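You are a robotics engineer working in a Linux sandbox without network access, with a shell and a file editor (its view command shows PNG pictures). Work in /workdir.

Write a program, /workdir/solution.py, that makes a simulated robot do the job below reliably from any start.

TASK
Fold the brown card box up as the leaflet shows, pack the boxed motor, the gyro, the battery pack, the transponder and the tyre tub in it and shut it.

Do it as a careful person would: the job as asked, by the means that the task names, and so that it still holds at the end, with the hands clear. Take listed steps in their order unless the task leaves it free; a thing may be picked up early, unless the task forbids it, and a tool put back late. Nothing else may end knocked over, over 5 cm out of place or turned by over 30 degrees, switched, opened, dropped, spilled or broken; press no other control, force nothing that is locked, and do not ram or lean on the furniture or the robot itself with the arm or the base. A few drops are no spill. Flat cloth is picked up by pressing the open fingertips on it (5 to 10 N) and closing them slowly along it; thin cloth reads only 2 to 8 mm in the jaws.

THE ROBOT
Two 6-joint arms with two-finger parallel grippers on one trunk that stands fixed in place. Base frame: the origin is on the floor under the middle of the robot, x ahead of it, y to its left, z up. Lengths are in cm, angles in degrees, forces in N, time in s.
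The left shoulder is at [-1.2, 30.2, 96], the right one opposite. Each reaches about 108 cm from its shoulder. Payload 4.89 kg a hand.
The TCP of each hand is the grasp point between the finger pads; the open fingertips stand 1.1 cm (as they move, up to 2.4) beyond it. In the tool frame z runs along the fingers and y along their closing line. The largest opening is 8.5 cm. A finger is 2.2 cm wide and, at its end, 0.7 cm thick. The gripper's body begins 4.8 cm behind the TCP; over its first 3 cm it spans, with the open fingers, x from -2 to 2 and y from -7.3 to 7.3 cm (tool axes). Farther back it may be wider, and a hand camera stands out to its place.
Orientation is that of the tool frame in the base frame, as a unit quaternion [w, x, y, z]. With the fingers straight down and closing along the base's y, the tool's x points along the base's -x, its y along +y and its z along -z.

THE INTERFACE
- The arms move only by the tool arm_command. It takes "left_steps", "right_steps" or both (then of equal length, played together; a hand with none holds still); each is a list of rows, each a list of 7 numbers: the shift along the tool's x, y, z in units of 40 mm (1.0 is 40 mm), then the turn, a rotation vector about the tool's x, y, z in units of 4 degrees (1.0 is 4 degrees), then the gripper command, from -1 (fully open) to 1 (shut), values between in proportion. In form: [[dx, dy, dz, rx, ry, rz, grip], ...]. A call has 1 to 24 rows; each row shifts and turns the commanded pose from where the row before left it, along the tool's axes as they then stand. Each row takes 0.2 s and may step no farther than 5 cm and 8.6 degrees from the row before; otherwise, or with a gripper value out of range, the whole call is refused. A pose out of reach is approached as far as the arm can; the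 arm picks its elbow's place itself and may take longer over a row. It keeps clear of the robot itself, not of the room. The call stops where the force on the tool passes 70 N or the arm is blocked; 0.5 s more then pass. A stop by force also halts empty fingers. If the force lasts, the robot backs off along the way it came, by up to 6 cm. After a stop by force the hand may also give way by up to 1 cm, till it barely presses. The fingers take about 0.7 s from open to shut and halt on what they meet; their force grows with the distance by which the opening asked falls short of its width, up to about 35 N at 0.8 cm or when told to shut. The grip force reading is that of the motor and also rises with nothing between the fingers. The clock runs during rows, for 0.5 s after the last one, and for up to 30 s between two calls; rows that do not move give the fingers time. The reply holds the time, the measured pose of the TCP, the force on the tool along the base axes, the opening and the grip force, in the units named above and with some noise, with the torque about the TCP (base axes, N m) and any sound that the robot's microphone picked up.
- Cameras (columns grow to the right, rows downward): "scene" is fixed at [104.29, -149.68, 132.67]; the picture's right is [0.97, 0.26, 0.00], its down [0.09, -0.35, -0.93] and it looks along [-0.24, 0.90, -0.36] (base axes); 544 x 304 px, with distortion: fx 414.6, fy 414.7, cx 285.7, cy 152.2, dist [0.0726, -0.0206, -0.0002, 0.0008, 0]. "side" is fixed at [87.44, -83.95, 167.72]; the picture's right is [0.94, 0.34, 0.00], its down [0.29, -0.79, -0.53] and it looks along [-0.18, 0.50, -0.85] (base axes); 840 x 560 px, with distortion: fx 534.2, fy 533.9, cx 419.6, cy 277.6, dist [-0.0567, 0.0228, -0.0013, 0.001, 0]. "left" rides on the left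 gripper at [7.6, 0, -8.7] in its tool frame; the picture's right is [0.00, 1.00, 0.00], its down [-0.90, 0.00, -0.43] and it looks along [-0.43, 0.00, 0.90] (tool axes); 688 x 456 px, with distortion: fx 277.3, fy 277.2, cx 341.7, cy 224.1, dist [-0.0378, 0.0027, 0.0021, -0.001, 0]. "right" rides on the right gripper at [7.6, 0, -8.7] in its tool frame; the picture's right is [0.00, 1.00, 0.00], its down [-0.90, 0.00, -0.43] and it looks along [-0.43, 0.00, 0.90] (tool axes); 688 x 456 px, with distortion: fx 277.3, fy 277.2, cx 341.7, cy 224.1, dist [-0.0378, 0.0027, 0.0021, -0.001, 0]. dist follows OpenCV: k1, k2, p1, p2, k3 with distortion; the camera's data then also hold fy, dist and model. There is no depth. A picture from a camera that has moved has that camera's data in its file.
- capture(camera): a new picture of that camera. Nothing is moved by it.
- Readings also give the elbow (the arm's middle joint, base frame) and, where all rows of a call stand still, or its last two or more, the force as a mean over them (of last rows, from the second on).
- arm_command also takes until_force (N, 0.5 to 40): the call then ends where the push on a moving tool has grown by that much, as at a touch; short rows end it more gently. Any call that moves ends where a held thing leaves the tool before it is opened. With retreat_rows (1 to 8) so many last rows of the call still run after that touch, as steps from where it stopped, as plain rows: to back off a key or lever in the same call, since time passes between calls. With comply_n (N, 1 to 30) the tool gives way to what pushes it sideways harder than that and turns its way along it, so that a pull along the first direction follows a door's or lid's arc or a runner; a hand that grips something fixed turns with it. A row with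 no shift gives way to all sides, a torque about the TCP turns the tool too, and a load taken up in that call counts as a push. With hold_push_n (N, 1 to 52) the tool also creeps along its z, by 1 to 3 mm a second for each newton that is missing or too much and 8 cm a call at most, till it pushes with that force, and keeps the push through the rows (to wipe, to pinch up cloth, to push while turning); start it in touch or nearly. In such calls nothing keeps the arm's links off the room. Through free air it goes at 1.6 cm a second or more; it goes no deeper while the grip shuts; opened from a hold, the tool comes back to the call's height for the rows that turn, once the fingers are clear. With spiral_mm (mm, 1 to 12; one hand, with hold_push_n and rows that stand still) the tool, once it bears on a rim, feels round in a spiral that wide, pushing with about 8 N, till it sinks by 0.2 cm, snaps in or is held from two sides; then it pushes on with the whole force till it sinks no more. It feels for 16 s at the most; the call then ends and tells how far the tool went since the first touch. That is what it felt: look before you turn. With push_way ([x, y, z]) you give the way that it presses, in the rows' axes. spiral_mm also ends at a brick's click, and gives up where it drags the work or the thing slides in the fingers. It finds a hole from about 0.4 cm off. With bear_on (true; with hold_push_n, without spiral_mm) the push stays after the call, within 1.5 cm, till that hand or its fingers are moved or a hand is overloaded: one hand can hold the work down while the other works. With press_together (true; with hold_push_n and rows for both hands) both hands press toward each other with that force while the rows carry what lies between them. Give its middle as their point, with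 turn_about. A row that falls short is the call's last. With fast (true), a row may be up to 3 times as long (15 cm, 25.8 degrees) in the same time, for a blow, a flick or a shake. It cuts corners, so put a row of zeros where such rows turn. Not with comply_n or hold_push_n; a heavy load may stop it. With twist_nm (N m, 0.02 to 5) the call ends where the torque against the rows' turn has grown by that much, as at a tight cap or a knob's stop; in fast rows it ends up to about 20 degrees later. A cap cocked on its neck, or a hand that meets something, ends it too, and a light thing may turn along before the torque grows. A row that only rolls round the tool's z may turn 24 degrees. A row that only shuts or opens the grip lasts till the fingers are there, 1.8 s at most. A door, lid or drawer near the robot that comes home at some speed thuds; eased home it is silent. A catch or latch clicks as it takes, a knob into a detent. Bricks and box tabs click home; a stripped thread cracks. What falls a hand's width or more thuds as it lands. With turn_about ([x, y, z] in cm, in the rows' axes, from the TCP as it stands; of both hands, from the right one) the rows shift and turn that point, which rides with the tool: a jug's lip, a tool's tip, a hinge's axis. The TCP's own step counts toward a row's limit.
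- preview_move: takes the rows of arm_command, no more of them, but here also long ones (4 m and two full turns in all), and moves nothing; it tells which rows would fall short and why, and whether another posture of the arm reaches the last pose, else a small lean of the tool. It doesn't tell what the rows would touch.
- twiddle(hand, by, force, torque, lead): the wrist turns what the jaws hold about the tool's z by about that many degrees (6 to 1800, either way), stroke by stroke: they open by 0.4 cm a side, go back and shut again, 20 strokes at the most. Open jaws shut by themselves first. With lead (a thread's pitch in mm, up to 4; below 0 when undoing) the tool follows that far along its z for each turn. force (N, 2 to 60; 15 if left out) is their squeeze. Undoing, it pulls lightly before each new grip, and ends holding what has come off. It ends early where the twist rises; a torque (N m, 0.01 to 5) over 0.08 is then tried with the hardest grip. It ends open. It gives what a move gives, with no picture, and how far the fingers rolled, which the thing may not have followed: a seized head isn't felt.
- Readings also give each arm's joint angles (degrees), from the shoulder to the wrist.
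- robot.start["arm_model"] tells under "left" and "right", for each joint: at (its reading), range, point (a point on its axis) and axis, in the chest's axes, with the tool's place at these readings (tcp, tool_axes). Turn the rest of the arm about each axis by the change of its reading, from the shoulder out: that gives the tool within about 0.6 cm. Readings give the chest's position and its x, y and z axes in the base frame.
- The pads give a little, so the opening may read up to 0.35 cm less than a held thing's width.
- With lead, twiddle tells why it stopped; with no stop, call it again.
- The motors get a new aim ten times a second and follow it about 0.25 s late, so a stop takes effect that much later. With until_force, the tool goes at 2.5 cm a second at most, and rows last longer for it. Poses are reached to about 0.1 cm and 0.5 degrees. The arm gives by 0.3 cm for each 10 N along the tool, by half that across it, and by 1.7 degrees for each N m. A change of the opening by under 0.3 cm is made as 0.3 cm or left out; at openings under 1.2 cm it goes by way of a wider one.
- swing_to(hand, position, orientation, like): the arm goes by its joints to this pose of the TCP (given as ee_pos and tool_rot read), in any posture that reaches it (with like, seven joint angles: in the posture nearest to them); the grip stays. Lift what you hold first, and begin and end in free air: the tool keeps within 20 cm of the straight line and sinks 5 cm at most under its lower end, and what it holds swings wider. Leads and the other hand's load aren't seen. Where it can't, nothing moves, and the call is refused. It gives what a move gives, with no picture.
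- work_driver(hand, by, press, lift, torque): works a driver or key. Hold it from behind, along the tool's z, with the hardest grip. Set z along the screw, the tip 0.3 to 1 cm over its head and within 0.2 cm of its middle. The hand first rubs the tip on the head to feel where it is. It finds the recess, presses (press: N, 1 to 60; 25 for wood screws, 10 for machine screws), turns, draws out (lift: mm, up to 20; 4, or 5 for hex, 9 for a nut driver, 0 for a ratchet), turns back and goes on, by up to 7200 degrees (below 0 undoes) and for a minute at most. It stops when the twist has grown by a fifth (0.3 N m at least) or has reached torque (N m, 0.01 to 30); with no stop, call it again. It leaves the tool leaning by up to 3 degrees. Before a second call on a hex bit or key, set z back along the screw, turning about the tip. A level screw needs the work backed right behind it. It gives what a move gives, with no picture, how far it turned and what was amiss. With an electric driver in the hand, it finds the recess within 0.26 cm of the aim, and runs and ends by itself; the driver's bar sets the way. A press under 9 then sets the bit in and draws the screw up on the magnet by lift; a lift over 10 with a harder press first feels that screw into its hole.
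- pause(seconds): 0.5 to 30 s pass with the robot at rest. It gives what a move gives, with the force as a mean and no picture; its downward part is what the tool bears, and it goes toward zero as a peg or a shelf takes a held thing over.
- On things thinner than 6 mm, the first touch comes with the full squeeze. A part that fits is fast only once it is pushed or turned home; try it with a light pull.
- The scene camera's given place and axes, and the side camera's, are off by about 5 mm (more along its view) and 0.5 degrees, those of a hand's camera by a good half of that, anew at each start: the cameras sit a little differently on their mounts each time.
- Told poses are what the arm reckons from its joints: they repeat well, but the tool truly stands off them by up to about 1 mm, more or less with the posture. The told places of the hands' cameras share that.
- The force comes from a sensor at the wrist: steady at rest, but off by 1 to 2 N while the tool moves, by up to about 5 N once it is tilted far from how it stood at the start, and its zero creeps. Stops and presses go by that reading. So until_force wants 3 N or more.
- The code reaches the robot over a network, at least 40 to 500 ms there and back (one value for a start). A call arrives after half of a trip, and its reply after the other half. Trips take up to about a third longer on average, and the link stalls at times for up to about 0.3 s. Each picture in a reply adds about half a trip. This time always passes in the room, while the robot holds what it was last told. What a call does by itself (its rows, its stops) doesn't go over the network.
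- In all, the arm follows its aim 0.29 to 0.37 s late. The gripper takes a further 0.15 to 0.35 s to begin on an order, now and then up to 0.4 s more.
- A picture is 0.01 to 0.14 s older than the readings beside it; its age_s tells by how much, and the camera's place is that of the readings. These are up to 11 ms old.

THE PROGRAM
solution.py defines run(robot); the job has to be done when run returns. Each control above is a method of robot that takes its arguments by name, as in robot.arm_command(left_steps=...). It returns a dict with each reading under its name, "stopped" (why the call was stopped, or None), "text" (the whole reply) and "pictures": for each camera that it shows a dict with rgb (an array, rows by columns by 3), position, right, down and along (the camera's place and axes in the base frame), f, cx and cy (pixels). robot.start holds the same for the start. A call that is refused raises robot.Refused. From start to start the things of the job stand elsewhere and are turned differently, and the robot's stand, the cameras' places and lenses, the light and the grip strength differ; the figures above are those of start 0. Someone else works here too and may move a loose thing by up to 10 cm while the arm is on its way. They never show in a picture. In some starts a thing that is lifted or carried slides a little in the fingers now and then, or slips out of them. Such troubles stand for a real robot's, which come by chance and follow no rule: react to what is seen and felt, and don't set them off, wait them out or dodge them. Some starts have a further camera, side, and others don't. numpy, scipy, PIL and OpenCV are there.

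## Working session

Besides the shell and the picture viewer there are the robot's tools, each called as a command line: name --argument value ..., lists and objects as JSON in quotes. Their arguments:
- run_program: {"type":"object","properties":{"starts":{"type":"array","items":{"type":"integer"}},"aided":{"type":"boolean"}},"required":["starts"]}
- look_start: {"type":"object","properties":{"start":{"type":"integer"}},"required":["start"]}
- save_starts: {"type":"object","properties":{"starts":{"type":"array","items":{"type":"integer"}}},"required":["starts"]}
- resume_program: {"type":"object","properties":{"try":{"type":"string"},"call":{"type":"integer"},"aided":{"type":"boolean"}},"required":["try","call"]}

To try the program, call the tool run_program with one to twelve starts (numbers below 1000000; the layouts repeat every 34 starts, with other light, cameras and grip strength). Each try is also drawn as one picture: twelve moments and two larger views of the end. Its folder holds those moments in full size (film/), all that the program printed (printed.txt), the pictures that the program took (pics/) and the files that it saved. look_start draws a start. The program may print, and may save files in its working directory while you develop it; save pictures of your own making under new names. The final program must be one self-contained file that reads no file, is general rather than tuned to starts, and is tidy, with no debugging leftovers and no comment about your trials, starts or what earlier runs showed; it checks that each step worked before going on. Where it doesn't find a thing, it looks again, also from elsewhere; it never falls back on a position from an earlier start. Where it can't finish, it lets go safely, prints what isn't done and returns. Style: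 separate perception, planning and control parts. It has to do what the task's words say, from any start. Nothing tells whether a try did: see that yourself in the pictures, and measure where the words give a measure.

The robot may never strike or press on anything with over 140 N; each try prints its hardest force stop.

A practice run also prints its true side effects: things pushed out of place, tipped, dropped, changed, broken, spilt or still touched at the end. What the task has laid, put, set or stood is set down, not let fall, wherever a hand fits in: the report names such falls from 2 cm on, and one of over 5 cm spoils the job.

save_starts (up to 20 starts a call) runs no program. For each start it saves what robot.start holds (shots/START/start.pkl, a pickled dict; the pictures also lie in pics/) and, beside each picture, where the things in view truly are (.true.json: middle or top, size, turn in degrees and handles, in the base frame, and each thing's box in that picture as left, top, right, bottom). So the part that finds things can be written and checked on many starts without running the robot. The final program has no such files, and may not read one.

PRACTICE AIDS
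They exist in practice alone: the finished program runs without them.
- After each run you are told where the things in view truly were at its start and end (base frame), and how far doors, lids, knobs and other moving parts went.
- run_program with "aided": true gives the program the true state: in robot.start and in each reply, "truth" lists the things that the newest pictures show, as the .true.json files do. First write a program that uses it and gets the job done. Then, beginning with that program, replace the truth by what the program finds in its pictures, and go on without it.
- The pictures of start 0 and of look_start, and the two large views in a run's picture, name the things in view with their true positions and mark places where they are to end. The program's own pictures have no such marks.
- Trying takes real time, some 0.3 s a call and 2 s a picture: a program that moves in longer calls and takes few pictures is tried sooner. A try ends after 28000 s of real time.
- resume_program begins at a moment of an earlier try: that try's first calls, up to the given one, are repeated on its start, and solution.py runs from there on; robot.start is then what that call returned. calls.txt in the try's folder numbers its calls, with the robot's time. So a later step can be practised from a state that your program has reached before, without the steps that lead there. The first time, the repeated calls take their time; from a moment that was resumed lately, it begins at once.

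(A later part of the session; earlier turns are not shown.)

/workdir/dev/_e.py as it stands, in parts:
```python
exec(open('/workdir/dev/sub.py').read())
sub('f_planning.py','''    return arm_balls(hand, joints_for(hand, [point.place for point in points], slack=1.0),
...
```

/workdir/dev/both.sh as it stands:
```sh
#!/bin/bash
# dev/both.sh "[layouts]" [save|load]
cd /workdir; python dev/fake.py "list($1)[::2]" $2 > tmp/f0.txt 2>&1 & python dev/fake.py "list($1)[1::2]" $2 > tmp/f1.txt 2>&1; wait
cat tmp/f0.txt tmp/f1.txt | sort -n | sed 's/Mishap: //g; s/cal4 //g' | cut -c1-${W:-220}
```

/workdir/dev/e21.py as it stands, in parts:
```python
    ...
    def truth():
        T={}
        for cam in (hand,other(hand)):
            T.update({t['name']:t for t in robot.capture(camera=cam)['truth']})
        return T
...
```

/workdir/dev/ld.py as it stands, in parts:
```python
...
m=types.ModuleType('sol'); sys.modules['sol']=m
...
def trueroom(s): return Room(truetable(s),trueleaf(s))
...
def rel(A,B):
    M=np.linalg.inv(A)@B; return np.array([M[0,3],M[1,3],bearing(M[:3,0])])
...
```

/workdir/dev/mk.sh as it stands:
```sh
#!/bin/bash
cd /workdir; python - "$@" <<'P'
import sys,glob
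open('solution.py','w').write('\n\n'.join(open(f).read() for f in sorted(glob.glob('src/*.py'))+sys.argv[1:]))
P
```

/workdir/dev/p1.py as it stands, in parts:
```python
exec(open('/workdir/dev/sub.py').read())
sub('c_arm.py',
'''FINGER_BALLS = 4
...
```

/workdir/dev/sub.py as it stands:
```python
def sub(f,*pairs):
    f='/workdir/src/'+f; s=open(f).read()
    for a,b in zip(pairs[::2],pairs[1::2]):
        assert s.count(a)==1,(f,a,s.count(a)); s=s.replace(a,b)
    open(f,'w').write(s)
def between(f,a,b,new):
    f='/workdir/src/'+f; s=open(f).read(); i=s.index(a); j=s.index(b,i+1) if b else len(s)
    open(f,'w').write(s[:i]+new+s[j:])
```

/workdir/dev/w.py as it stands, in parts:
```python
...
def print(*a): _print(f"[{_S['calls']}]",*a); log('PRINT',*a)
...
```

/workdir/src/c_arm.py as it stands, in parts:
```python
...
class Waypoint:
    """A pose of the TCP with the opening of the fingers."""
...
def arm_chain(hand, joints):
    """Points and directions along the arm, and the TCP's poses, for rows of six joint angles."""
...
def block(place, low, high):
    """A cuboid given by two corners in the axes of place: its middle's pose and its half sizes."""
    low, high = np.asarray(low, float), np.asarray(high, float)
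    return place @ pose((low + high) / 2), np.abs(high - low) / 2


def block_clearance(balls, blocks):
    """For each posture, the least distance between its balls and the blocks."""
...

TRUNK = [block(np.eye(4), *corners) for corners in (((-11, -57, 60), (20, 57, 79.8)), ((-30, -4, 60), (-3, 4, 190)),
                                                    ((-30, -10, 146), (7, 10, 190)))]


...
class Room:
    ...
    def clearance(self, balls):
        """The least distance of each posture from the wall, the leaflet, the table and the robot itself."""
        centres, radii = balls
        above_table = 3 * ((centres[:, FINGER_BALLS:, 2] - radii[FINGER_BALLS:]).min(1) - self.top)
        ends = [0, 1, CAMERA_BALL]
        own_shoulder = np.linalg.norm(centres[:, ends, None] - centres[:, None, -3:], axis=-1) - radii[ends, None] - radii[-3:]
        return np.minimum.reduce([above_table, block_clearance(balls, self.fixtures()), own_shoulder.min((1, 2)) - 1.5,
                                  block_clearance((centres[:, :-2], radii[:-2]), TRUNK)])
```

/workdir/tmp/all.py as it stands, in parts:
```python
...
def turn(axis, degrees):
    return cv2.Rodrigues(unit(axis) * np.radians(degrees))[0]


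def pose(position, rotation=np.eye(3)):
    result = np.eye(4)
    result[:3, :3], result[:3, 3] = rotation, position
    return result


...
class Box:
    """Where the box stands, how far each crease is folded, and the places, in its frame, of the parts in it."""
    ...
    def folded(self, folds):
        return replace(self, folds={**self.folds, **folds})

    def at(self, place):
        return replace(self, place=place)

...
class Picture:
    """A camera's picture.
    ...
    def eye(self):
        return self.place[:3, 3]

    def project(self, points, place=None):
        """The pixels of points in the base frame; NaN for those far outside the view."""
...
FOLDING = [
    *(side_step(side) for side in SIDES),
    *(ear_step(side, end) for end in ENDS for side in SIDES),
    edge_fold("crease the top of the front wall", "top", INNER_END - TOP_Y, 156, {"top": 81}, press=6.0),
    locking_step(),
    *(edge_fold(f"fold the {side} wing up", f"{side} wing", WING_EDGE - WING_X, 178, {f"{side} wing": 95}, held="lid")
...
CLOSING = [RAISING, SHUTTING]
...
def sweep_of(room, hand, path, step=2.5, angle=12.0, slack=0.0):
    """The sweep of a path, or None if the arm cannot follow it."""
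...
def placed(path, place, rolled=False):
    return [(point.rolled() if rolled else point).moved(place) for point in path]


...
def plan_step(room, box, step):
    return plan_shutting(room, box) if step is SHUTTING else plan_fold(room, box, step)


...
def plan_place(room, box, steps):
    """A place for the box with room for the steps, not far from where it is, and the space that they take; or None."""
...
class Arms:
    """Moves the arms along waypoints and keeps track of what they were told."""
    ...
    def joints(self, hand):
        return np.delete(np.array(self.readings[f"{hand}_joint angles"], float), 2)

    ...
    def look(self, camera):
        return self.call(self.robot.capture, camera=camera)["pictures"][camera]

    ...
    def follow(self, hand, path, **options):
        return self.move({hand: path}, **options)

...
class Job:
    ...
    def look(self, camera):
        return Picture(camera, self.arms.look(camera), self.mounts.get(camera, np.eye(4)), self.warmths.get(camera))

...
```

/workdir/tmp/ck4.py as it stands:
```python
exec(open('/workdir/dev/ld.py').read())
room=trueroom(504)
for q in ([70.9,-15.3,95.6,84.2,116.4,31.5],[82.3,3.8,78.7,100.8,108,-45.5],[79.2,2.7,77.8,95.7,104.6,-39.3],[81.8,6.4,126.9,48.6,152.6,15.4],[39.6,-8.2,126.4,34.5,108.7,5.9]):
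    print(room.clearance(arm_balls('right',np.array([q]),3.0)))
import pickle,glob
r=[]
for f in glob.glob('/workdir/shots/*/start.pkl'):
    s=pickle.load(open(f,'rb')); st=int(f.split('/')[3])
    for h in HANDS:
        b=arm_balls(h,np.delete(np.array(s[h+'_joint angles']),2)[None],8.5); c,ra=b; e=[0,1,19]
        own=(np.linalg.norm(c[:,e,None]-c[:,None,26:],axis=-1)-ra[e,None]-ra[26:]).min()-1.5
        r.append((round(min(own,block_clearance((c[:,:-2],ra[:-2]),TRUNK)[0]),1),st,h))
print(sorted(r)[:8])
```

```bash
cd /workdir; cat > tmp/ck5.py <<'P'
exec(open('/workdir/dev/ld.py').read())
import sys
def go(st):
    room=trueroom(st); t=truth(st); b=t['brown card box']; box=Box(pose([*b['centre'][:2],74],turn(Z,b['yaw'])))
    steps=[*FOLDING,*CLOSING]
    r=plan_place(room,box,steps) or plan_place(room,box,steps[:-1])
    if not r: print(st,'none'); return
    box=box.at(r[0]); out=[]
    for s in steps:
        team=plan_step(room,box,s)
        if team:
            c,ra=sweep_of(room,team.hand,placed(s.path,box.place,team.rolled)).balls
            d=np.linalg.norm(c[:,[0,1,19],None]-c[:,None,26:-3],axis=-1)-ra[[0,1,19],None]-ra[26:-3]
            out.append(f"{d.min():.0f}/{block_clearance((c[:,:-2],ra[:-2]),TRUNK[1:]).min():.0f}")
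        box=box.folded(s.result)
    print(st,np.round(rel(room.table,r[0])),' '.join(out))
for st in eval(sys.argv[1]): go(st)
P
python tmp/ck5.py "[2,4,20,8]" & python tmp/ck5.py "[11,9,12,28]"; wait; grep -n "find_room\|f.room" dev/fake.py | head -3; diff <(cut -d'|' -f1 tmp/all.txt | grep "^8 ") <(cut -d'|' -f1 tmp/all2.txt| grep "^8 ")
```

```text
2 [44. 14. 94.] 22/15 20/19 15/20 13/19 16/11 23/17 14/20 26/20 20/8 16/12 24/7 23/7 23/7
4 none
20 [  34.   10. -100.] 14/16 14/8 22/16 16/6 14/19 14/11 23/8 23/9 20/20 22/20 26/21 25/15 26/20
8 [44. 14. 92.] 22/15 20/19 14/19 13/19 16/11 23/17 26/20 26/20 19/8 15/12 24/7 23/7 23/7
11 none
9 [ 48.   9. 102.] 23/20 19/19 15/20 13/19 14/15 13/17 26/20 25/20 21/9 16/14 14/7 23/7 23/8
12 [46. 12. 87.] 21/15 19/19 14/20 13/19 15/11 14/19 26/20 26/20 19/8 15/14 24/8 23/7 23/8
28 [ 38.  14. 115.] 24/15 18/14 14/15 19/19 13/14 15/10 15/20 14/20 18/7 18/2 14/4 10/1
43:    m.Picture=Pic; m.find_room=lambda p:f.room; m.find_leaflet=lambda *a:f.room.leaflet
51:        m.find_box=fb; keep[0](s,sl); r=rel(f.room.table,new); log.append(f'S{sl.hand[0]}{r[0]:.0f},{r[1]:.0f},{wrapped(r[2]-90):.0f}')
54:        r=rel(f.room.table,t.goal); lean=np.degrees(np.arccos(-t.grasp.place[2,2]))
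1c1
< 8 tyrL0h5>5,23 Sr47,14,2 Sr45,14,2 r3 r4 r0 r4 l3 l2 r3 r4 r3 l3 l4 boxR0h8@4,3,1 traR0h8@4,-2,1 batR30h8@-1,3,-1 gyrR15h8@-1,-2,1 tyrR0h8@-6,1,1 l3 l3 OK 
---
> 8 tyrL0h5>5,5 Sr44,14,-6 Sr41,14,-8 Sr40,14,-8 r3 r4 r0 r4 l3 l2 r3 r4 r3 l3 l4 traL0h8@4,3,1 boxR0h8@4,-2,1 batR30h8@-1,3,-1 gyrR15h8@-1,-2,1 tyrL0h8@-6,1,1 l3 l3 OK 
```

```bash
cd /workdir; cat > dev/e23.py <<'P'
def run(robot):
    import pickle
    arms=Arms(robot); out=[]
    for hand,qs in (('right',[(-15,20,60,60,90,0),(-15,25,45,-20,60,0),(-30,25,45,-20,45,0)]),):
        q0=arms.joints(hand)
        for i,q in enumerate(qs):
            q=np.array(q,float)
            path=[Waypoint(p,8.5) for p in arm_chain(hand,np.linspace(q0,q,30))[-1]]
            try: arms.follow(hand,path,wait=2)
            except Trouble as e: print(e)
            q0=arms.joints(hand)
            if i: out.append(arms.look(hand))
    pickle.dump(out,open('mast.pkl','wb'))
P
dev/mk.sh dev/e23.py
```

```text
(no output)
```

run_program --starts '[4]' --aided true

```text
start 4: the program ran to its end; ended at 25 s after 8 calls; force stops 0; side effects: none; picture: runs/102_start4/film.png
truly, at the start (base frame, cm): brown card box middle [75.1, 33.1, 74.1], turned 99.0 degrees; boxed motor middle [94.5, 22.4, 75.2], turned 107.0 degrees; brown card box inside top [74.9, 33.1, 74.3], turned 99.0 degrees; gyro middle [104.6, 30.8, 75.0], turned -155.0 degrees; battery pack middle [108.6, 56.4, 75.2], turned -29.0 degrees; transponder middle [36.6, 42.4, 75.0], turned 0.0 degrees; tyre tub middle [35.2, 32.6, 75.1], turned -156.0 degrees; brown card box right lid wing middle [53.9, 41.2, 74.1], turned to 0.0 degrees (shut 90.0, open 0.0); brown card box lid flap middle [47.0, 28.9, 74.1], turned to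 0.0 degrees (shut 90.0, open 0.0); card box leaflet middle [70.0, 57.0, 88.5], turned 0.0 degrees; brown card box right back ear middle [63.5, 43.7, 74.1], turned to 0.0 degrees (shut 90.0, open 0.0); brown card box lid middle [55.9, 30.3, 74.1], turned to 0.0 degrees (shut 90.0, open 0.0); brown card box left lid wing middle [57.2, 19.2, 74.1], turned to 0.0 degrees (shut 90.0, open 0.0); brown card box left back ear middle [67.1, 19.6, 74.1], turned to 0.0 degrees (shut 90.0, open 0.0); brown card box back wall middle [65.2, 31.7, 74.1], turned to -0.0 degrees (shut 90.0, open 0.0)
truly, at the end (base frame, cm): brown card box middle [75.1, 33.1, 74.1], turned 99.0 degrees; boxed motor middle [94.5, 22.4, 75.2], turned 107.0 degrees; brown card box inside top [74.9, 33.1, 74.3], turned 99.0 degrees; gyro middle [104.6, 30.8, 75.0], turned -155.0 degrees; battery pack middle [108.6, 56.4, 75.2], turned -29.0 degrees; transponder middle [36.6, 42.4, 75.0], turned 0.0 degrees; tyre tub middle [35.2, 32.6, 75.1], turned -156.0 degrees; brown card box right lid wing middle [53.9, 41.2, 74.1], turned to 0.0 degrees (shut 90.0, open 0.0); brown card box lid flap middle [47.0, 28.9, 74.1], turned to 0.0 degrees (shut 90.0, open 0.0); card box leaflet middle [70.0, 57.0, 88.5], turned 0.0 degrees; brown card box right back ear middle [63.5, 43.7, 74.1], turned to 0.0 degrees (shut 90.0, open 0.0); brown card box lid middle [55.9, 30.3, 74.1], turned to 0.0 degrees (shut 90.0, open 0.0); brown card box back wall middle [65.2, 31.7, 74.1], turned to -0.0 degrees (shut 90.0, open 0.0)
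truly, parts that move: brown card box right lid wing turns from 90 (shut) to 0 (open) degrees: 0 at the start, 0 to 0 on the way, 0 at the end; brown card box lid flap turns from 90 (shut) to 0 (open) degrees: 0 at the start, 0 to 0 on the way, 0 at the end; brown card box right back ear turns from 90 (shut) to 0 (open) degrees: 0 at the start, 0 to 0 on the way, 0 at the end; brown card box lid turns from 90 (shut) to 0 (open) degrees: 0 at the start, 0 to 0 on the way, 0 at the end; brown card box left lid wing turns from 90 (shut) to 0 (open) degrees: 0 at the start, 0 to 0 on the way, 0 at the end; brown card box left back ear turns from 90 (shut) to 0 (open) degrees: 0 at the start, 0 to 0 on the way, 0 at the end; brown card box back wall turns from 90 (shut) to 0 (open) degrees: -0 at the start, -0 to -0 on the way, -0 at the end
```

```bash
cd /workdir; cat runs/102_start4/printed.txt; cat > tmp/ck6.py <<'P'
exec(open('/workdir/dev/ld.py').read())
import pickle
from PIL import Image
ims=[]
for s in pickle.load(open('/workdir/runs/102_start4/mast.pkl','rb')):
    P=Picture('right',s); im=np.uint8(255*(s['rgb']/255.)**0.6).copy(); print(P.eye)
    for z in range(80,180,10):
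        for x in (-15,-10,-5,0,5):
            u=P.project(np.array([[x,0,z]],float))[0]
            if np.isfinite(u).all(): cv2.circle(im,(int(u[0]),int(u[1])),2 if z%50==0 else 1,(255,0,0) if x else (0,255,0),-1)
    ims.append(im)
Image.fromarray(np.hstack(ims)).save('/workdir/tmp/m.png')
P
python tmp/ck6.py
```

```text
[ 51.33 -32.25 145.76]
[ 55.98 -42.74 145.7 ]
```

View /workdir/tmp/m.png

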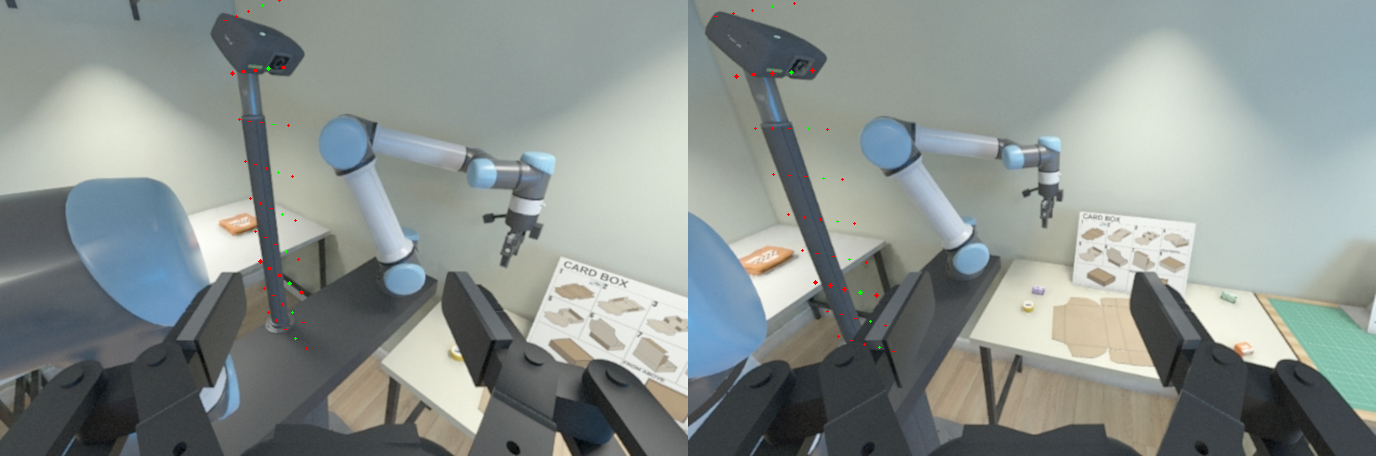

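```bash
cd /workdir; python - <<'P'
exec(open('/workdir/dev/sub.py').read())
sub('c_arm.py', """TRUNK = [block(np.eye(4), *corners) for corners in (((-11, -57, 60), (20, 57, 79.8)), ((-30, -4, 60), (-3, 4, 190)),
                                                    ((-30, -10, 146), (7, 10, 190)))]
""", """CHEST = block(np.eye(4), (-11, -57, 60), (20, 57, 79.8))
MAST = block(np.eye(4), (-11, -2.3, 60), (-6.2, 2.3, 150))
HEAD = block(np.eye(4), (-15, -8, 149), (4, 8, 162))
""", "radii[:-2]), TRUNK)])", "radii[:-2]), [CHEST, MAST, HEAD])])")
P
sed -i 's/TRUNK\[1:\]/[MAST,HEAD]/' tmp/ck5.py; sed -i 's/,TRUNK)/,[CHEST,MAST,HEAD])/' tmp/ck4.py; python tmp/ck4.py | head -5;  python tmp/ck5.py "[4,20,26]" & python tmp/ck5.py "[11,28]"; wait
```

```text
[-2.77]
[-2.56]
[-2.94]
[-2.18]
[2.53]
11 [ 38.  12. 114.] 24/18 18/18 14/19 16/23 14/18 15/14 15/23 14/23 18/11 18/6 14/8 10/5 8/3
28 [ 38.  14. 115.] 24/18 18/18 14/19 19/23 13/18 15/14 15/23 14/23 18/11 18/6 14/8 23/5 8/3
4 [ 38.  12. 114.] 24/18 18/18 14/19 16/23 14/18 15/14 15/23 14/23 18/11 18/6 14/8 10/5 8/3
20 [ 30.   9. -90.] 15/19 15/10 14/16 17/8 15/19 14/14 24/10 23/11 20/22 22/23 26/23 25/18 25/23
26 none
```

```bash
cd /workdir; W=150 dev/both.sh "[8,2]" save
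```

```text
2 traL0h5>5,23 tyrL0h5>13,31 Sr47,15,4 Sr45,14,4 r3 r4 r0 r4 l3 l2 r3 r4 r3 l3 l4 | sim 758 calls 231 pics 47 cpu 40
8 tyrL0h5>5,23 Sr47,14,2 Sr45,14,2 r3 r4 r0 r4 l3 l2 r3 r4 r3 l3 l4 | sim 730 calls 223 pics 45 cpu 39
```

```bash
cd /workdir; dev/mk.sh dev/w.py
```

```text
(no output)
```

run_program --starts '[600,601,602,603,604,605,606,607,608,609,610,611]' --aided true

```text
start 600: the program ran to its end; ended at 1672 s after 594 calls; force stops 0; side effects: none; picture: runs/103_start600/film.png
truly, at the start (base frame, cm): brown card box middle [73.9, -28.6, 74.1], turned 45.0 degrees; boxed motor middle [109.0, -40.3, 75.2], turned -117.0 degrees; brown card box inside top [73.8, -28.4, 74.3], turned 45.0 degrees; gyro middle [92.8, -47.9, 75.0], turned -28.0 degrees; battery pack middle [98.4, -43.9, 75.2], turned -67.0 degrees; transponder middle [44.8, 0.9, 75.0], turned 13.0 degrees; tyre tub middle [68.0, 5.6, 75.1], turned -26.0 degrees; brown card box lid flap middle [53.8, -8.5, 74.1], turned to 0.0 degrees (shut 90.0, open 0.0); brown card box right lid wing middle [67.8, -6.8, 74.1], turned to 0.0 degrees (shut 90.0, open 0.0); brown card box lid middle [60.2, -14.9, 74.1], turned to 0.0 degrees (shut 90.0, open 0.0); brown card box left back ear middle [58.3, -30.2, 74.1], turned to 0.0 degrees (shut 90.0, open 0.0); brown card box left side middle [65.3, -37.2, 74.1], turned to 0.0 degrees (shut 90.0, open 0.0); brown card box left lid wing middle [52.1, -22.5, 74.1], turned to 0.0 degrees (shut 90.0, open 0.0); brown card box left front ear middle [72.4, -44.3, 74.1], turned to -0.0 degrees (shut 90.0, open 0.0); brown card box right back ear middle [75.5, -12.9, 74.1], turned to 0.0 degrees (shut 90.0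, open 0.0); brown card box back wall middle [66.9, -21.5, 74.1], turned to -0.0 degrees (shut 90.0, open 0.0)
truly, at the end (base frame, cm): brown card box middle [67.8, -27.2, 74.1], turned 44.0 degrees; boxed motor middle [68.6, -30.2, 75.5], turned -47.0 degrees; brown card box inside top [67.7, -27.1, 74.3], turned 44.0 degrees; gyro middle [68.9, -22.5, 75.3], turned -47.0 degrees; battery pack middle [72.6, -26.3, 75.5], turned -46.0 degrees; transponder middle [64.6, -25.5, 75.3], turned -46.0 degrees; tyre tub middle [63.2, -31.0, 75.4], turned -63.0 degrees; brown card box lid middle [67.3, -26.7, 79.1], turned to 93.6 degrees (shut 90.0, open 0.0); brown card box right lid wing middle [74.0, -20.7, 77.1], turned to 96.7 degrees (shut 90.0, open 0.0); brown card box wall top middle [72.7, -32.3, 79.3], turned to 87.8 degrees (shut 90.0, open 0.0); brown card box right side middle [74.8, -20.5, 76.7], turned to 89.5 degrees (shut 90.0, open 0.0); brown card box right back ear middle [67.8, -17.3, 76.7], turned to 89.8 degrees (shut 90.0, open 0.0); brown card box back wall middle [62.6, -21.8, 76.7], turned to 87.9 degrees (shut 90.0, open 0.0); brown card box right front ear middle [77.6, -27.6, 76.7], turned to 89.6 degrees (shut 90.0, open 0.0); brown card box lid flap middle [72.2, -31.7, 76.8], turned to 85.2 degrees (shut 90.0, open 0.0); brown card box inner wall middle [72.5, -32.1, 76.8], turned to 92.3 degrees (shut 90.0, open 0.0)
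truly, parts that move: brown card box lid flap turns from 90 (shut) to 0 (open) degrees: 0 at the start, 0 to 94 on the way, 85.2 at the end; brown card box right lid wing turns from 90 (shut) to 0 (open) degrees: 0 at the start, 0 to 169.3 on the way, 96.7 at the end; brown card box lid turns from 90 (shut) to 0 (open) degrees: 0 at the start, -0.7 to 93.6 on the way, 93.6 at the end; brown card box left back ear turns from 90 (shut) to 0 (open) degrees: 0 at the start, -42.1 to 165.3 on the way, 89.5 at the end; brown card box left side turns from 90 (shut) to 0 (open) degrees: 0 at the start, -0.1 to 147.9 on the way, 89.5 at the end; brown card box left lid wing turns from 90 (shut) to 0 (open) degrees: 0 at the start, -0.1 to 167.3 on the way, 96.2 at the end; brown card box left front ear turns from 90 (shut) to 0 (open) degrees: -0 at the start, -42.1 to 164 on the way, 89.6 at the end; brown card box right back ear turns from 90 (shut) to 0 (open) degrees: 0 at the start, -25.5 to 166.3 on the way, 89.8 at the end
[317] Mishap: the card has not stayed as it should on trying to fold the left wing up.
[363] Mishap: the card has not stayed as it should on trying to fold the left wing up.
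[594] The box is folded, packed and shut.

start 601: the program ran to its end; ended at 1555 s after 520 calls; force stops 1, the hardest at 70 N; side effects: none; picture: runs/103_start601/film.png
truly, at the start (base frame, cm): brown card box middle [80.0, -28.9, 74.1], turned 55.0 degrees; boxed motor middle [95.0, -54.5, 75.2], turned -79.0 degrees; brown card box inside top [79.9, -28.8, 74.3], turned 55.0 degrees; gyro middle [88.6, -49.9, 75.0], turned -109.0 degrees; battery pack middle [106.2, -46.4, 75.2], turned -64.0 degrees; transponder middle [64.7, 18.0, 75.0], turned -111.0 degrees; tyre tub middle [62.2, 2.6, 75.1], turned 20.0 degrees; brown card box right lid wing middle [70.3, -8.4, 74.1], turned to 0.0 degrees (shut 90.0, open 0.0); brown card box lid flap middle [56.8, -12.5, 74.1], turned to 0.0 degrees (shut 90.0, open 0.0); brown card box lid middle [64.2, -17.6, 74.1], turned to 0.0 degrees (shut 90.0, open 0.0); brown card box right back ear middle [78.9, -13.2, 74.1], turned to 0.0 degrees (shut 90.0, open 0.0); brown card box left lid wing middle [57.5, -26.6, 74.1], turned to 0.0 degrees (shut 90.0, open 0.0); card box leaflet middle [93.4, -5.6, 88.5], turned -45.0 degrees; brown card box left back ear middle [64.9, -33.1, 74.1], turned to 0.0 degrees (shut 90.0, open 0.0); brown card box back wall middle [71.9, -23.1, 74.1], turned to -0.0 degrees (shut 90.0, open 0.0); brown card box left side middle [73.0, -38.8, 74.1], turned to 0.0 degrees (shut 90.0, open 0.0)
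truly, at the end (base frame, cm): brown card box middle [73.5, -26.2, 74.1], turned 54.0 degrees; boxed motor middle [77.7, -24.2, 75.5], turned -37.0 degrees; brown card box inside top [73.4, -26.1, 74.3], turned 54.0 degrees; gyro middle [72.9, -20.8, 75.3], turned -36.0 degrees; battery pack middle [69.9, -25.3, 75.5], turned 144.0 degrees; transponder middle [74.7, -29.0, 75.3], turned -36.0 degrees; tyre tub middle [69.5, -30.6, 75.4], turned 32.0 degrees; brown card box lid middle [73.0, -25.7, 79.0], turned to 94.4 degrees (shut 90.0, open 0.0); brown card box wall top middle [79.3, -30.3, 79.3], turned to 89.8 degrees (shut 90.0, open 0.0); brown card box left lid wing middle [67.9, -33.2, 77.1], turned to 95.9 degrees (shut 90.0, open 0.0); brown card box left side middle [67.8, -34.0, 76.7], turned to 89.6 degrees (shut 90.0, open 0.0); brown card box left front ear middle [75.3, -35.8, 76.7], turned to 89.6 degrees (shut 90.0, open 0.0); brown card box left back ear middle [63.8, -27.5, 76.7], turned to 89.7 degrees (shut 90.0, open 0.0); brown card box lid flap middle [78.6, -29.9, 76.6], turned to 84.1 degrees (shut 90.0, open 0.0); brown card box inner wall middle [79.0, -30.1, 76.7], turned to 90.5 degrees (shut 90.0, open 0.0); brown card box front wall middle [79.5, -30.5, 76.7], turned to 89.5 degrees (shut 90.0, open 0.0)
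truly, parts that move: brown card box right lid wing turns from 90 (shut) to 0 (open) degrees: 0 at the start, 0 to 166.8 on the way, 95.8 at the end; brown card box lid flap turns from 90 (shut) to 0 (open) degrees: 0 at the start, 0 to 94 on the way, 84.1 at the end; brown card box lid turns from 90 (shut) to 0 (open) degrees: 0 at the start, -1.2 to 94.4 on the way, 94.4 at the end; brown card box right back ear turns from 90 (shut) to 0 (open) degrees: 0 at the start, -29.5 to 163.2 on the way, 89.7 at the end; brown card box left lid wing turns from 90 (shut) to 0 (open) degrees: 0 at the start, 0 to 167.3 on the way, 95.9 at the end; brown card box left back ear turns from 90 (shut) to 0 (open) degrees: 0 at the start, -30.9 to 163.9 on the way, 89.7 at the end; brown card box back wall turns from 90 (shut) to 0 (open) degrees: -0 at the start, -0.2 to 90.6 on the way, 87.7 at the end; brown card box left side turns from 90 (shut) to 0 (open) degrees: 0 at the start, -0.1 to 146 on the way, 89.6 at the end
[457] Mishap: stopped in row 6 (right hand): the force on the tool passed its limit at 70 N (the readings are from after the stop); the commanded pose is now the measured one.
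[469] Mishap: the card has not stayed as it should on trying to shut the box.
[520] The box is folded, packed and shut.

start 602: the program ran to its end; ended at 1413 s after 527 calls; force stops 0; side effects: none; picture: runs/103_start602/film.png
truly, at the start (base frame, cm): brown card box middle [76.5, -27.8, 74.1], turned 54.0 degrees; boxed motor middle [107.6, -32.2, 75.2], turned -26.0 degrees; brown card box inside top [76.4, -27.7, 74.3], turned 54.0 degrees; gyro middle [108.7, -48.5, 75.0], turned 81.0 degrees; battery pack middle [83.2, -55.4, 75.2], turned 150.0 degrees; transponder middle [49.7, 7.2, 75.0], turned -114.0 degrees; tyre tub middle [62.9, 3.4, 75.1], turned -85.0 degrees; brown card box right lid wing middle [67.1, -7.2, 74.1], turned to 0.0 degrees (shut 90.0, open 0.0); brown card box lid flap middle [53.5, -11.1, 74.1], turned to 0.0 degrees (shut 90.0, open 0.0); brown card box right back ear middle [75.7, -12.1, 74.1], turned to 0.0 degrees (shut 90.0, open 0.0); card box leaflet middle [89.8, -9.1, 88.5], turned -45.0 degrees; brown card box left back ear middle [61.3, -31.8, 74.1], turned to 0.0 degrees (shut 90.0, open 0.0); brown card box lid middle [60.8, -16.4, 74.1], turned to 0.0 degrees (shut 90.0, open 0.0); brown card box left lid wing middle [54.0, -25.2, 74.1], turned to 0.0 degrees (shut 90.0, open 0.0); brown card box left side middle [69.3, -37.7, 74.1], turned to 0.0 degrees (shut 90.0, open 0.0); brown card box back wall middle [68.4, -21.9, 74.1], turned to -0.0 degrees (shut 90.0, open 0.0)
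truly, at the end (base frame, cm): brown card box middle [69.6, -28.9, 74.1], turned 49.0 degrees; boxed motor middle [74.5, -27.6, 75.5], turned -40.0 degrees; brown card box inside top [69.5, -28.8, 74.3], turned 49.0 degrees; gyro middle [70.7, -31.4, 75.3], turned 139.0 degrees; battery pack middle [69.7, -23.3, 75.5], turned 139.0 degrees; transponder middle [66.3, -27.5, 75.3], turned -41.0 degrees; tyre tub middle [65.4, -33.0, 75.4], turned -83.0 degrees; brown card box lid middle [69.1, -28.4, 78.9], turned to 94.8 degrees (shut 90.0, open 0.0); brown card box wall top middle [75.0, -33.6, 79.3], turned to 89.0 degrees (shut 90.0, open 0.0); brown card box right lid wing middle [75.2, -21.8, 77.0], turned to 96.1 degrees (shut 90.0, open 0.0); brown card box right side middle [76.0, -21.6, 76.7], turned to 90.1 degrees (shut 90.0, open 0.0); brown card box right back ear middle [68.8, -19.1, 76.7], turned to 89.5 degrees (shut 90.0, open 0.0); brown card box right front ear middle [79.4, -28.5, 76.7], turned to 89.6 degrees (shut 90.0, open 0.0); brown card box back wall middle [64.0, -24.0, 76.7], turned to 87.7 degrees (shut 90.0, open 0.0); brown card box inner wall middle [74.7, -33.3, 76.8], turned to 91.1 degrees (shut 90.0, open 0.0); brown card box lid flap middle [74.4, -33.1, 76.5], turned to 83.9 degrees (shut 90.0, open 0.0)
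truly, parts that move: brown card box right lid wing turns from 90 (shut) to 0 (open) degrees: 0 at the start, 0 to 167.6 on the way, 96.1 at the end; brown card box lid flap turns from 90 (shut) to 0 (open) degrees: 0 at the start, 0 to 93.3 on the way, 83.9 at the end; brown card box right back ear turns from 90 (shut) to 0 (open) degrees: 0 at the start, -40.4 to 167.1 on the way, 89.5 at the end; brown card box left back ear turns from 90 (shut) to 0 (open) degrees: 0 at the start, -35 to 163.4 on the way, 89.5 at the end; brown card box lid turns from 90 (shut) to 0 (open) degrees: 0 at the start, -0.6 to 94.8 on the way, 94.8 at the end; brown card box left lid wing turns from 90 (shut) to 0 (open) degrees: 0 at the start, -0.3 to 168.8 on the way, 96.2 at the end; brown card box left side turns from 90 (shut) to 0 (open) degrees: 0 at the start, -0.2 to 146.8 on the way, 89.7 at the end; brown card box back wall turns from 90 (shut) to 0 (open) degrees: -0 at the start, -0.2 to 90.6 on the way, 87.7 at the end
[378] Mishap: the fingers did not close on the battery pack.
[527] The box is folded, packed and shut.

start 603: the program ran to its end; ended at 1379 s after 493 calls; force stops 0; side effects: none; picture: runs/103_start603/film.png
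truly, at the start (base frame, cm): brown card box middle [64.8, -24.8, 74.1], turned -133.0 degrees; boxed motor middle [99.1, -62.2, 75.2], turned -9.0 degrees; brown card box inside top [64.9, -24.9, 74.3], turned -133.0 degrees; gyro middle [102.4, -39.7, 75.0], turned 26.0 degrees; battery pack middle [96.6, -52.3, 75.2], turned -86.0 degrees; transponder middle [59.4, -0.8, 75.0], turned 39.0 degrees; tyre tub middle [41.3, 3.4, 75.1], turned -153.0 degrees; brown card box left front ear middle [65.7, -9.1, 74.1], turned to -0.0 degrees (shut 90.0, open 0.0); brown card box inner wall middle [53.2, -14.2, 74.1], turned to -0.0 degrees (shut 90.0, open 0.0); brown card box wall top middle [55.3, -16.1, 74.1], turned to -0.0 degrees (shut 90.0, open 0.0); brown card box right back ear middle [63.8, -40.5, 74.1], turned to 0.0 degrees (shut 90.0, open 0.0); brown card box right lid wing middle [71.8, -46.4, 74.1], turned to 0.0 degrees (shut 90.0, open 0.0); brown card box front wall middle [57.4, -18.1, 74.1], turned to -0.0 degrees (shut 90.0, open 0.0); card box leaflet middle [86.1, -10.5, 88.5], turned -44.0 degrees; brown card box right side middle [56.5, -33.8, 74.1], turned to -0.0 degrees (shut 90.0, open 0.0); brown card box left side middle [73.0, -15.8, 74.1], turned to 0.0 degrees (shut 90.0, open 0.0)
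truly, at the end (base frame, cm): brown card box middle [53.1, -18.2, 74.1], turned -132.0 degrees; boxed motor middle [51.7, -15.1, 75.5], turned -42.0 degrees; brown card box inside top [53.2, -18.3, 74.3], turned -132.0 degrees; gyro middle [48.1, -19.8, 75.3], turned -41.0 degrees; battery pack middle [55.9, -19.5, 75.5], turned -41.0 degrees; transponder middle [52.5, -23.8, 75.3], turned -42.0 degrees; tyre tub middle [57.4, -14.3, 75.4], turned -155.0 degrees; brown card box lid middle [53.6, -18.7, 79.0], turned to 94.6 degrees (shut 90.0, open 0.0); brown card box wall top middle [47.8, -13.5, 79.3], turned to 87.2 degrees (shut 90.0, open 0.0); brown card box left lid wing middle [59.4, -11.8, 77.0], turned to 95.7 degrees (shut 90.0, open 0.0); brown card box left side middle [59.5, -11.0, 76.7], turned to 90.2 degrees (shut 90.0, open 0.0); brown card box left front ear middle [52.2, -8.5, 76.7], turned to 89.6 degrees (shut 90.0, open 0.0); brown card box inner wall middle [48.0, -13.7, 76.8], turned to 93.1 degrees (shut 90.0, open 0.0); brown card box lid flap middle [48.4, -14.0, 76.6], turned to 83.9 degrees (shut 90.0, open 0.0); brown card box front wall middle [47.5, -13.3, 76.7], turned to 89.5 degrees (shut 90.0, open 0.0); brown card box left back ear middle [62.9, -17.8, 76.7], turned to 89.5 degrees (shut 90.0, open 0.0)
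truly, parts that move: brown card box left front ear turns from 90 (shut) to 0 (open) degrees: -0 at the start, -40.1 to 162.9 on the way, 89.6 at the end; brown card box inner wall turns from 90 (shut) to 0 (open) degrees: -0 at the start, -0 to 109.5 on the way, 93.1 at the end; brown card box wall top turns from 90 (shut) to 0 (open) degrees: -0 at the start, -0 to 143.4 on the way, 87.2 at the end; brown card box right back ear turns from 90 (shut) to 0 (open) degrees: 0 at the start, -34.3 to 166.4 on the way, 89.5 at the end; brown card box right lid wing turns from 90 (shut) to 0 (open) degrees: 0 at the start, 0 to 165.9 on the way, 95.3 at the end; brown card box front wall turns from 90 (shut) to 0 (open) degrees: -0 at the start, -0 to 90.5 on the way, 89.5 at the end; brown card box right side turns from 90 (shut) to 0 (open) degrees: -0 at the start, -0 to 146.6 on the way, 89.8 at the end; brown card box left side turns from 90 (shut) to 0 (open) degrees: 0 at the start, 0 to 147.6 on the way, 90.2 at the end
[372] Mishap: the fingers did not close on the transponder.
[493] The box is folded, packed and shut.

start 604: the program ran to its end; ended at 2220 s after 742 calls; force stops 4, the hardest at 81 N; side effects: none; picture: runs/103_start604/film.png
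truly, at the start (base frame, cm): brown card box middle [73.4, 38.1, 74.1], turned 99.0 degrees; boxed motor middle [103.8, 25.7, 75.2], turned -127.0 degrees; brown card box inside top [73.2, 38.1, 74.3], turned 99.0 degrees; gyro middle [101.4, 54.7, 75.0], turned 35.0 degrees; battery pack middle [98.6, 62.8, 75.2], turned -40.0 degrees; transponder middle [32.6, 55.5, 75.0], turned 93.0 degrees; tyre tub middle [35.3, 36.9, 75.1], turned 73.0 degrees; brown card box right lid wing middle [52.1, 45.9, 74.1], turned to 0.0 degrees (shut 90.0, open 0.0); brown card box lid flap middle [45.4, 33.5, 74.1], turned to 0.0 degrees (shut 90.0, open 0.0); brown card box lid middle [54.2, 35.0, 74.1], turned to 0.0 degrees (shut 90.0, open 0.0); brown card box right back ear middle [61.7, 48.6, 74.1], turned to 0.0 degrees (shut 90.0, open 0.0); card box leaflet middle [70.0, 62.0, 88.5], turned 0.0 degrees; brown card box back wall middle [63.6, 36.5, 74.1], turned to -0.0 degrees (shut 90.0, open 0.0); brown card box left lid wing middle [55.7, 24.0, 74.1], turned to 0.0 degrees (shut 90.0, open 0.0); brown card box right side middle [71.5, 50.2, 74.1], turned to 0.0 degrees (shut 90.0, open 0.0); brown card box left back ear middle [65.6, 24.5, 74.1], turned to 0.0 degrees (shut 90.0, open 0.0)
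truly, at the end (base frame, cm): brown card box middle [60.7, 35.5, 74.1], turned 119.0 degrees; boxed motor middle [58.3, 32.9, 75.5], turned -150.0 degrees; brown card box inside top [60.6, 35.4, 74.3], turned 119.0 degrees; gyro middle [55.7, 37.3, 75.3], turned 30.0 degrees; battery pack middle [63.3, 35.3, 75.5], turned 30.0 degrees; transponder middle [60.7, 40.2, 75.3], turned 30.0 degrees; tyre tub middle [63.3, 30.1, 75.4], turned 72.0 degrees; brown card box lid middle [60.1, 35.1, 79.0], turned to 93.9 degrees (shut 90.0, open 0.0); brown card box wall top middle [66.9, 38.9, 79.3], turned to 82.7 degrees (shut 90.0, open 0.0); brown card box right lid wing middle [55.9, 43.1, 77.1], turned to 96.1 degrees (shut 90.0, open 0.0); brown card box right side middle [56.0, 43.9, 76.7], turned to 89.5 degrees (shut 90.0, open 0.0); brown card box right front ear middle [63.6, 44.8, 76.7], turned to 89.6 degrees (shut 90.0, open 0.0); brown card box right back ear middle [51.2, 37.9, 76.7], turned to 89.8 degrees (shut 90.0, open 0.0); brown card box lid flap middle [66.2, 38.5, 76.7], turned to 85.8 degrees (shut 90.0, open 0.0); brown card box inner wall middle [66.6, 38.8, 76.8], turned to 96.4 degrees (shut 90.0, open 0.0); brown card box front wall middle [67.2, 39.1, 76.7], turned to 89.5 degrees (shut 90.0, open 0.0)
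truly, parts that move: brown card box right lid wing turns from 90 (shut) to 0 (open) degrees: 0 at the start, 0 to 167 on the way, 96.1 at the end; brown card box lid flap turns from 90 (shut) to 0 (open) degrees: 0 at the start, 0 to 94.6 on the way, 85.8 at the end; brown card box lid turns from 90 (shut) to 0 (open) degrees: 0 at the start, -1.2 to 93.9 on the way, 93.9 at the end; brown card box right back ear turns from 90 (shut) to 0 (open) degrees: 0 at the start, -43.8 to 163.9 on the way, 89.8 at the end; brown card box back wall turns from 90 (shut) to 0 (open) degrees: -0 at the start, -0.2 to 90.6 on the way, 87.7 at the end; brown card box left lid wing turns from 90 (shut) to 0 (open) degrees: 0 at the start, 0 to 165.8 on the way, 95.4 at the end; brown card box right side turns from 90 (shut) to 0 (open) degrees: 0 at the start, 0 to 148.5 on the way, 89.5 at the end; brown card box left back ear turns from 90 (shut) to 0 (open) degrees: 0 at the start, -46.8 to 164.6 on the way, 89.8 at the end
[298] Mishap: stopped in row 4 (left hand): the force on the tool passed its limit at 78 N (the readings are from after the stop); the commanded pose is now the measured one.
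[308] Mishap: the card has not stayed as it should on trying to roll the front wall over the ears.
[327] Mishap: stopped in row 15 (left hand): the force on the tool passed its limit at 81 N (the readings are from after the stop); the commanded pose is now the measured one.
[337] Mishap: the card has not stayed as it should on trying to roll the front wall over the ears.
[354] Mishap: stopped in row 15 (left hand): the force on the tool passed its limit at 77 N (the readings are from after the stop); the commanded pose is now the measured one.
[364] Mishap: the card has not stayed as it should on trying to roll the front wall over the ears.
[515] Mishap: the box is not between the fingers.
[624] Mishap: the fingers did not close on the battery pack.
[692] Mishap: stopped in row 6 (left hand): the force on the tool passed its limit at 70 N (the readings are from after the stop); the commanded pose is now the measured one.
[706] Mishap: the card has not stayed as it should on trying to shut the box.
[742] The box is folded, packed and shut.

start 605: the program ran to its end; ended at 1308 s after 503 calls; force stops 0; side effects: none; picture: runs/103_start605/film.png
truly, at the start (base frame, cm): brown card box middle [76.0, -31.5, 74.1], turned 47.0 degrees; boxed motor middle [103.4, -39.4, 75.2], turned 159.0 degrees; brown card box inside top [75.8, -31.4, 74.3], turned 47.0 degrees; gyro middle [87.4, -53.2, 75.0], turned -92.0 degrees; battery pack middle [104.8, -48.3, 75.2], turned 26.0 degrees; transponder middle [43.9, 4.4, 75.0], turned 61.0 degrees; tyre tub middle [54.1, 0.7, 75.1], turned -160.0 degrees; brown card box lid flap middle [55.2, -12.1, 74.1], turned to 0.0 degrees (shut 90.0, open 0.0); brown card box right lid wing middle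 [69.2, -9.9, 74.1], turned to 0.0 degrees (shut 90.0, open 0.0); brown card box left side middle [67.6, -40.4, 74.1], turned to 0.0 degrees (shut 90.0, open 0.0); brown card box left back ear middle [60.4, -33.6, 74.1], turned to 0.0 degrees (shut 90.0, open 0.0); brown card box lid middle [61.8, -18.2, 74.1], turned to 0.0 degrees (shut 90.0, open 0.0); brown card box left front ear middle [74.9, -47.3, 74.1], turned to -0.0 degrees (shut 90.0, open 0.0); card box leaflet middle [89.8, -9.1, 88.5], turned -45.0 degrees; brown card box left lid wing middle [53.9, -26.1, 74.1], turned to 0.0 degrees (shut 90.0, open 0.0); brown card box right back ear middle [77.1, -15.8, 74.1], turned to 0.0 degrees (shut 90.0, open 0.0)
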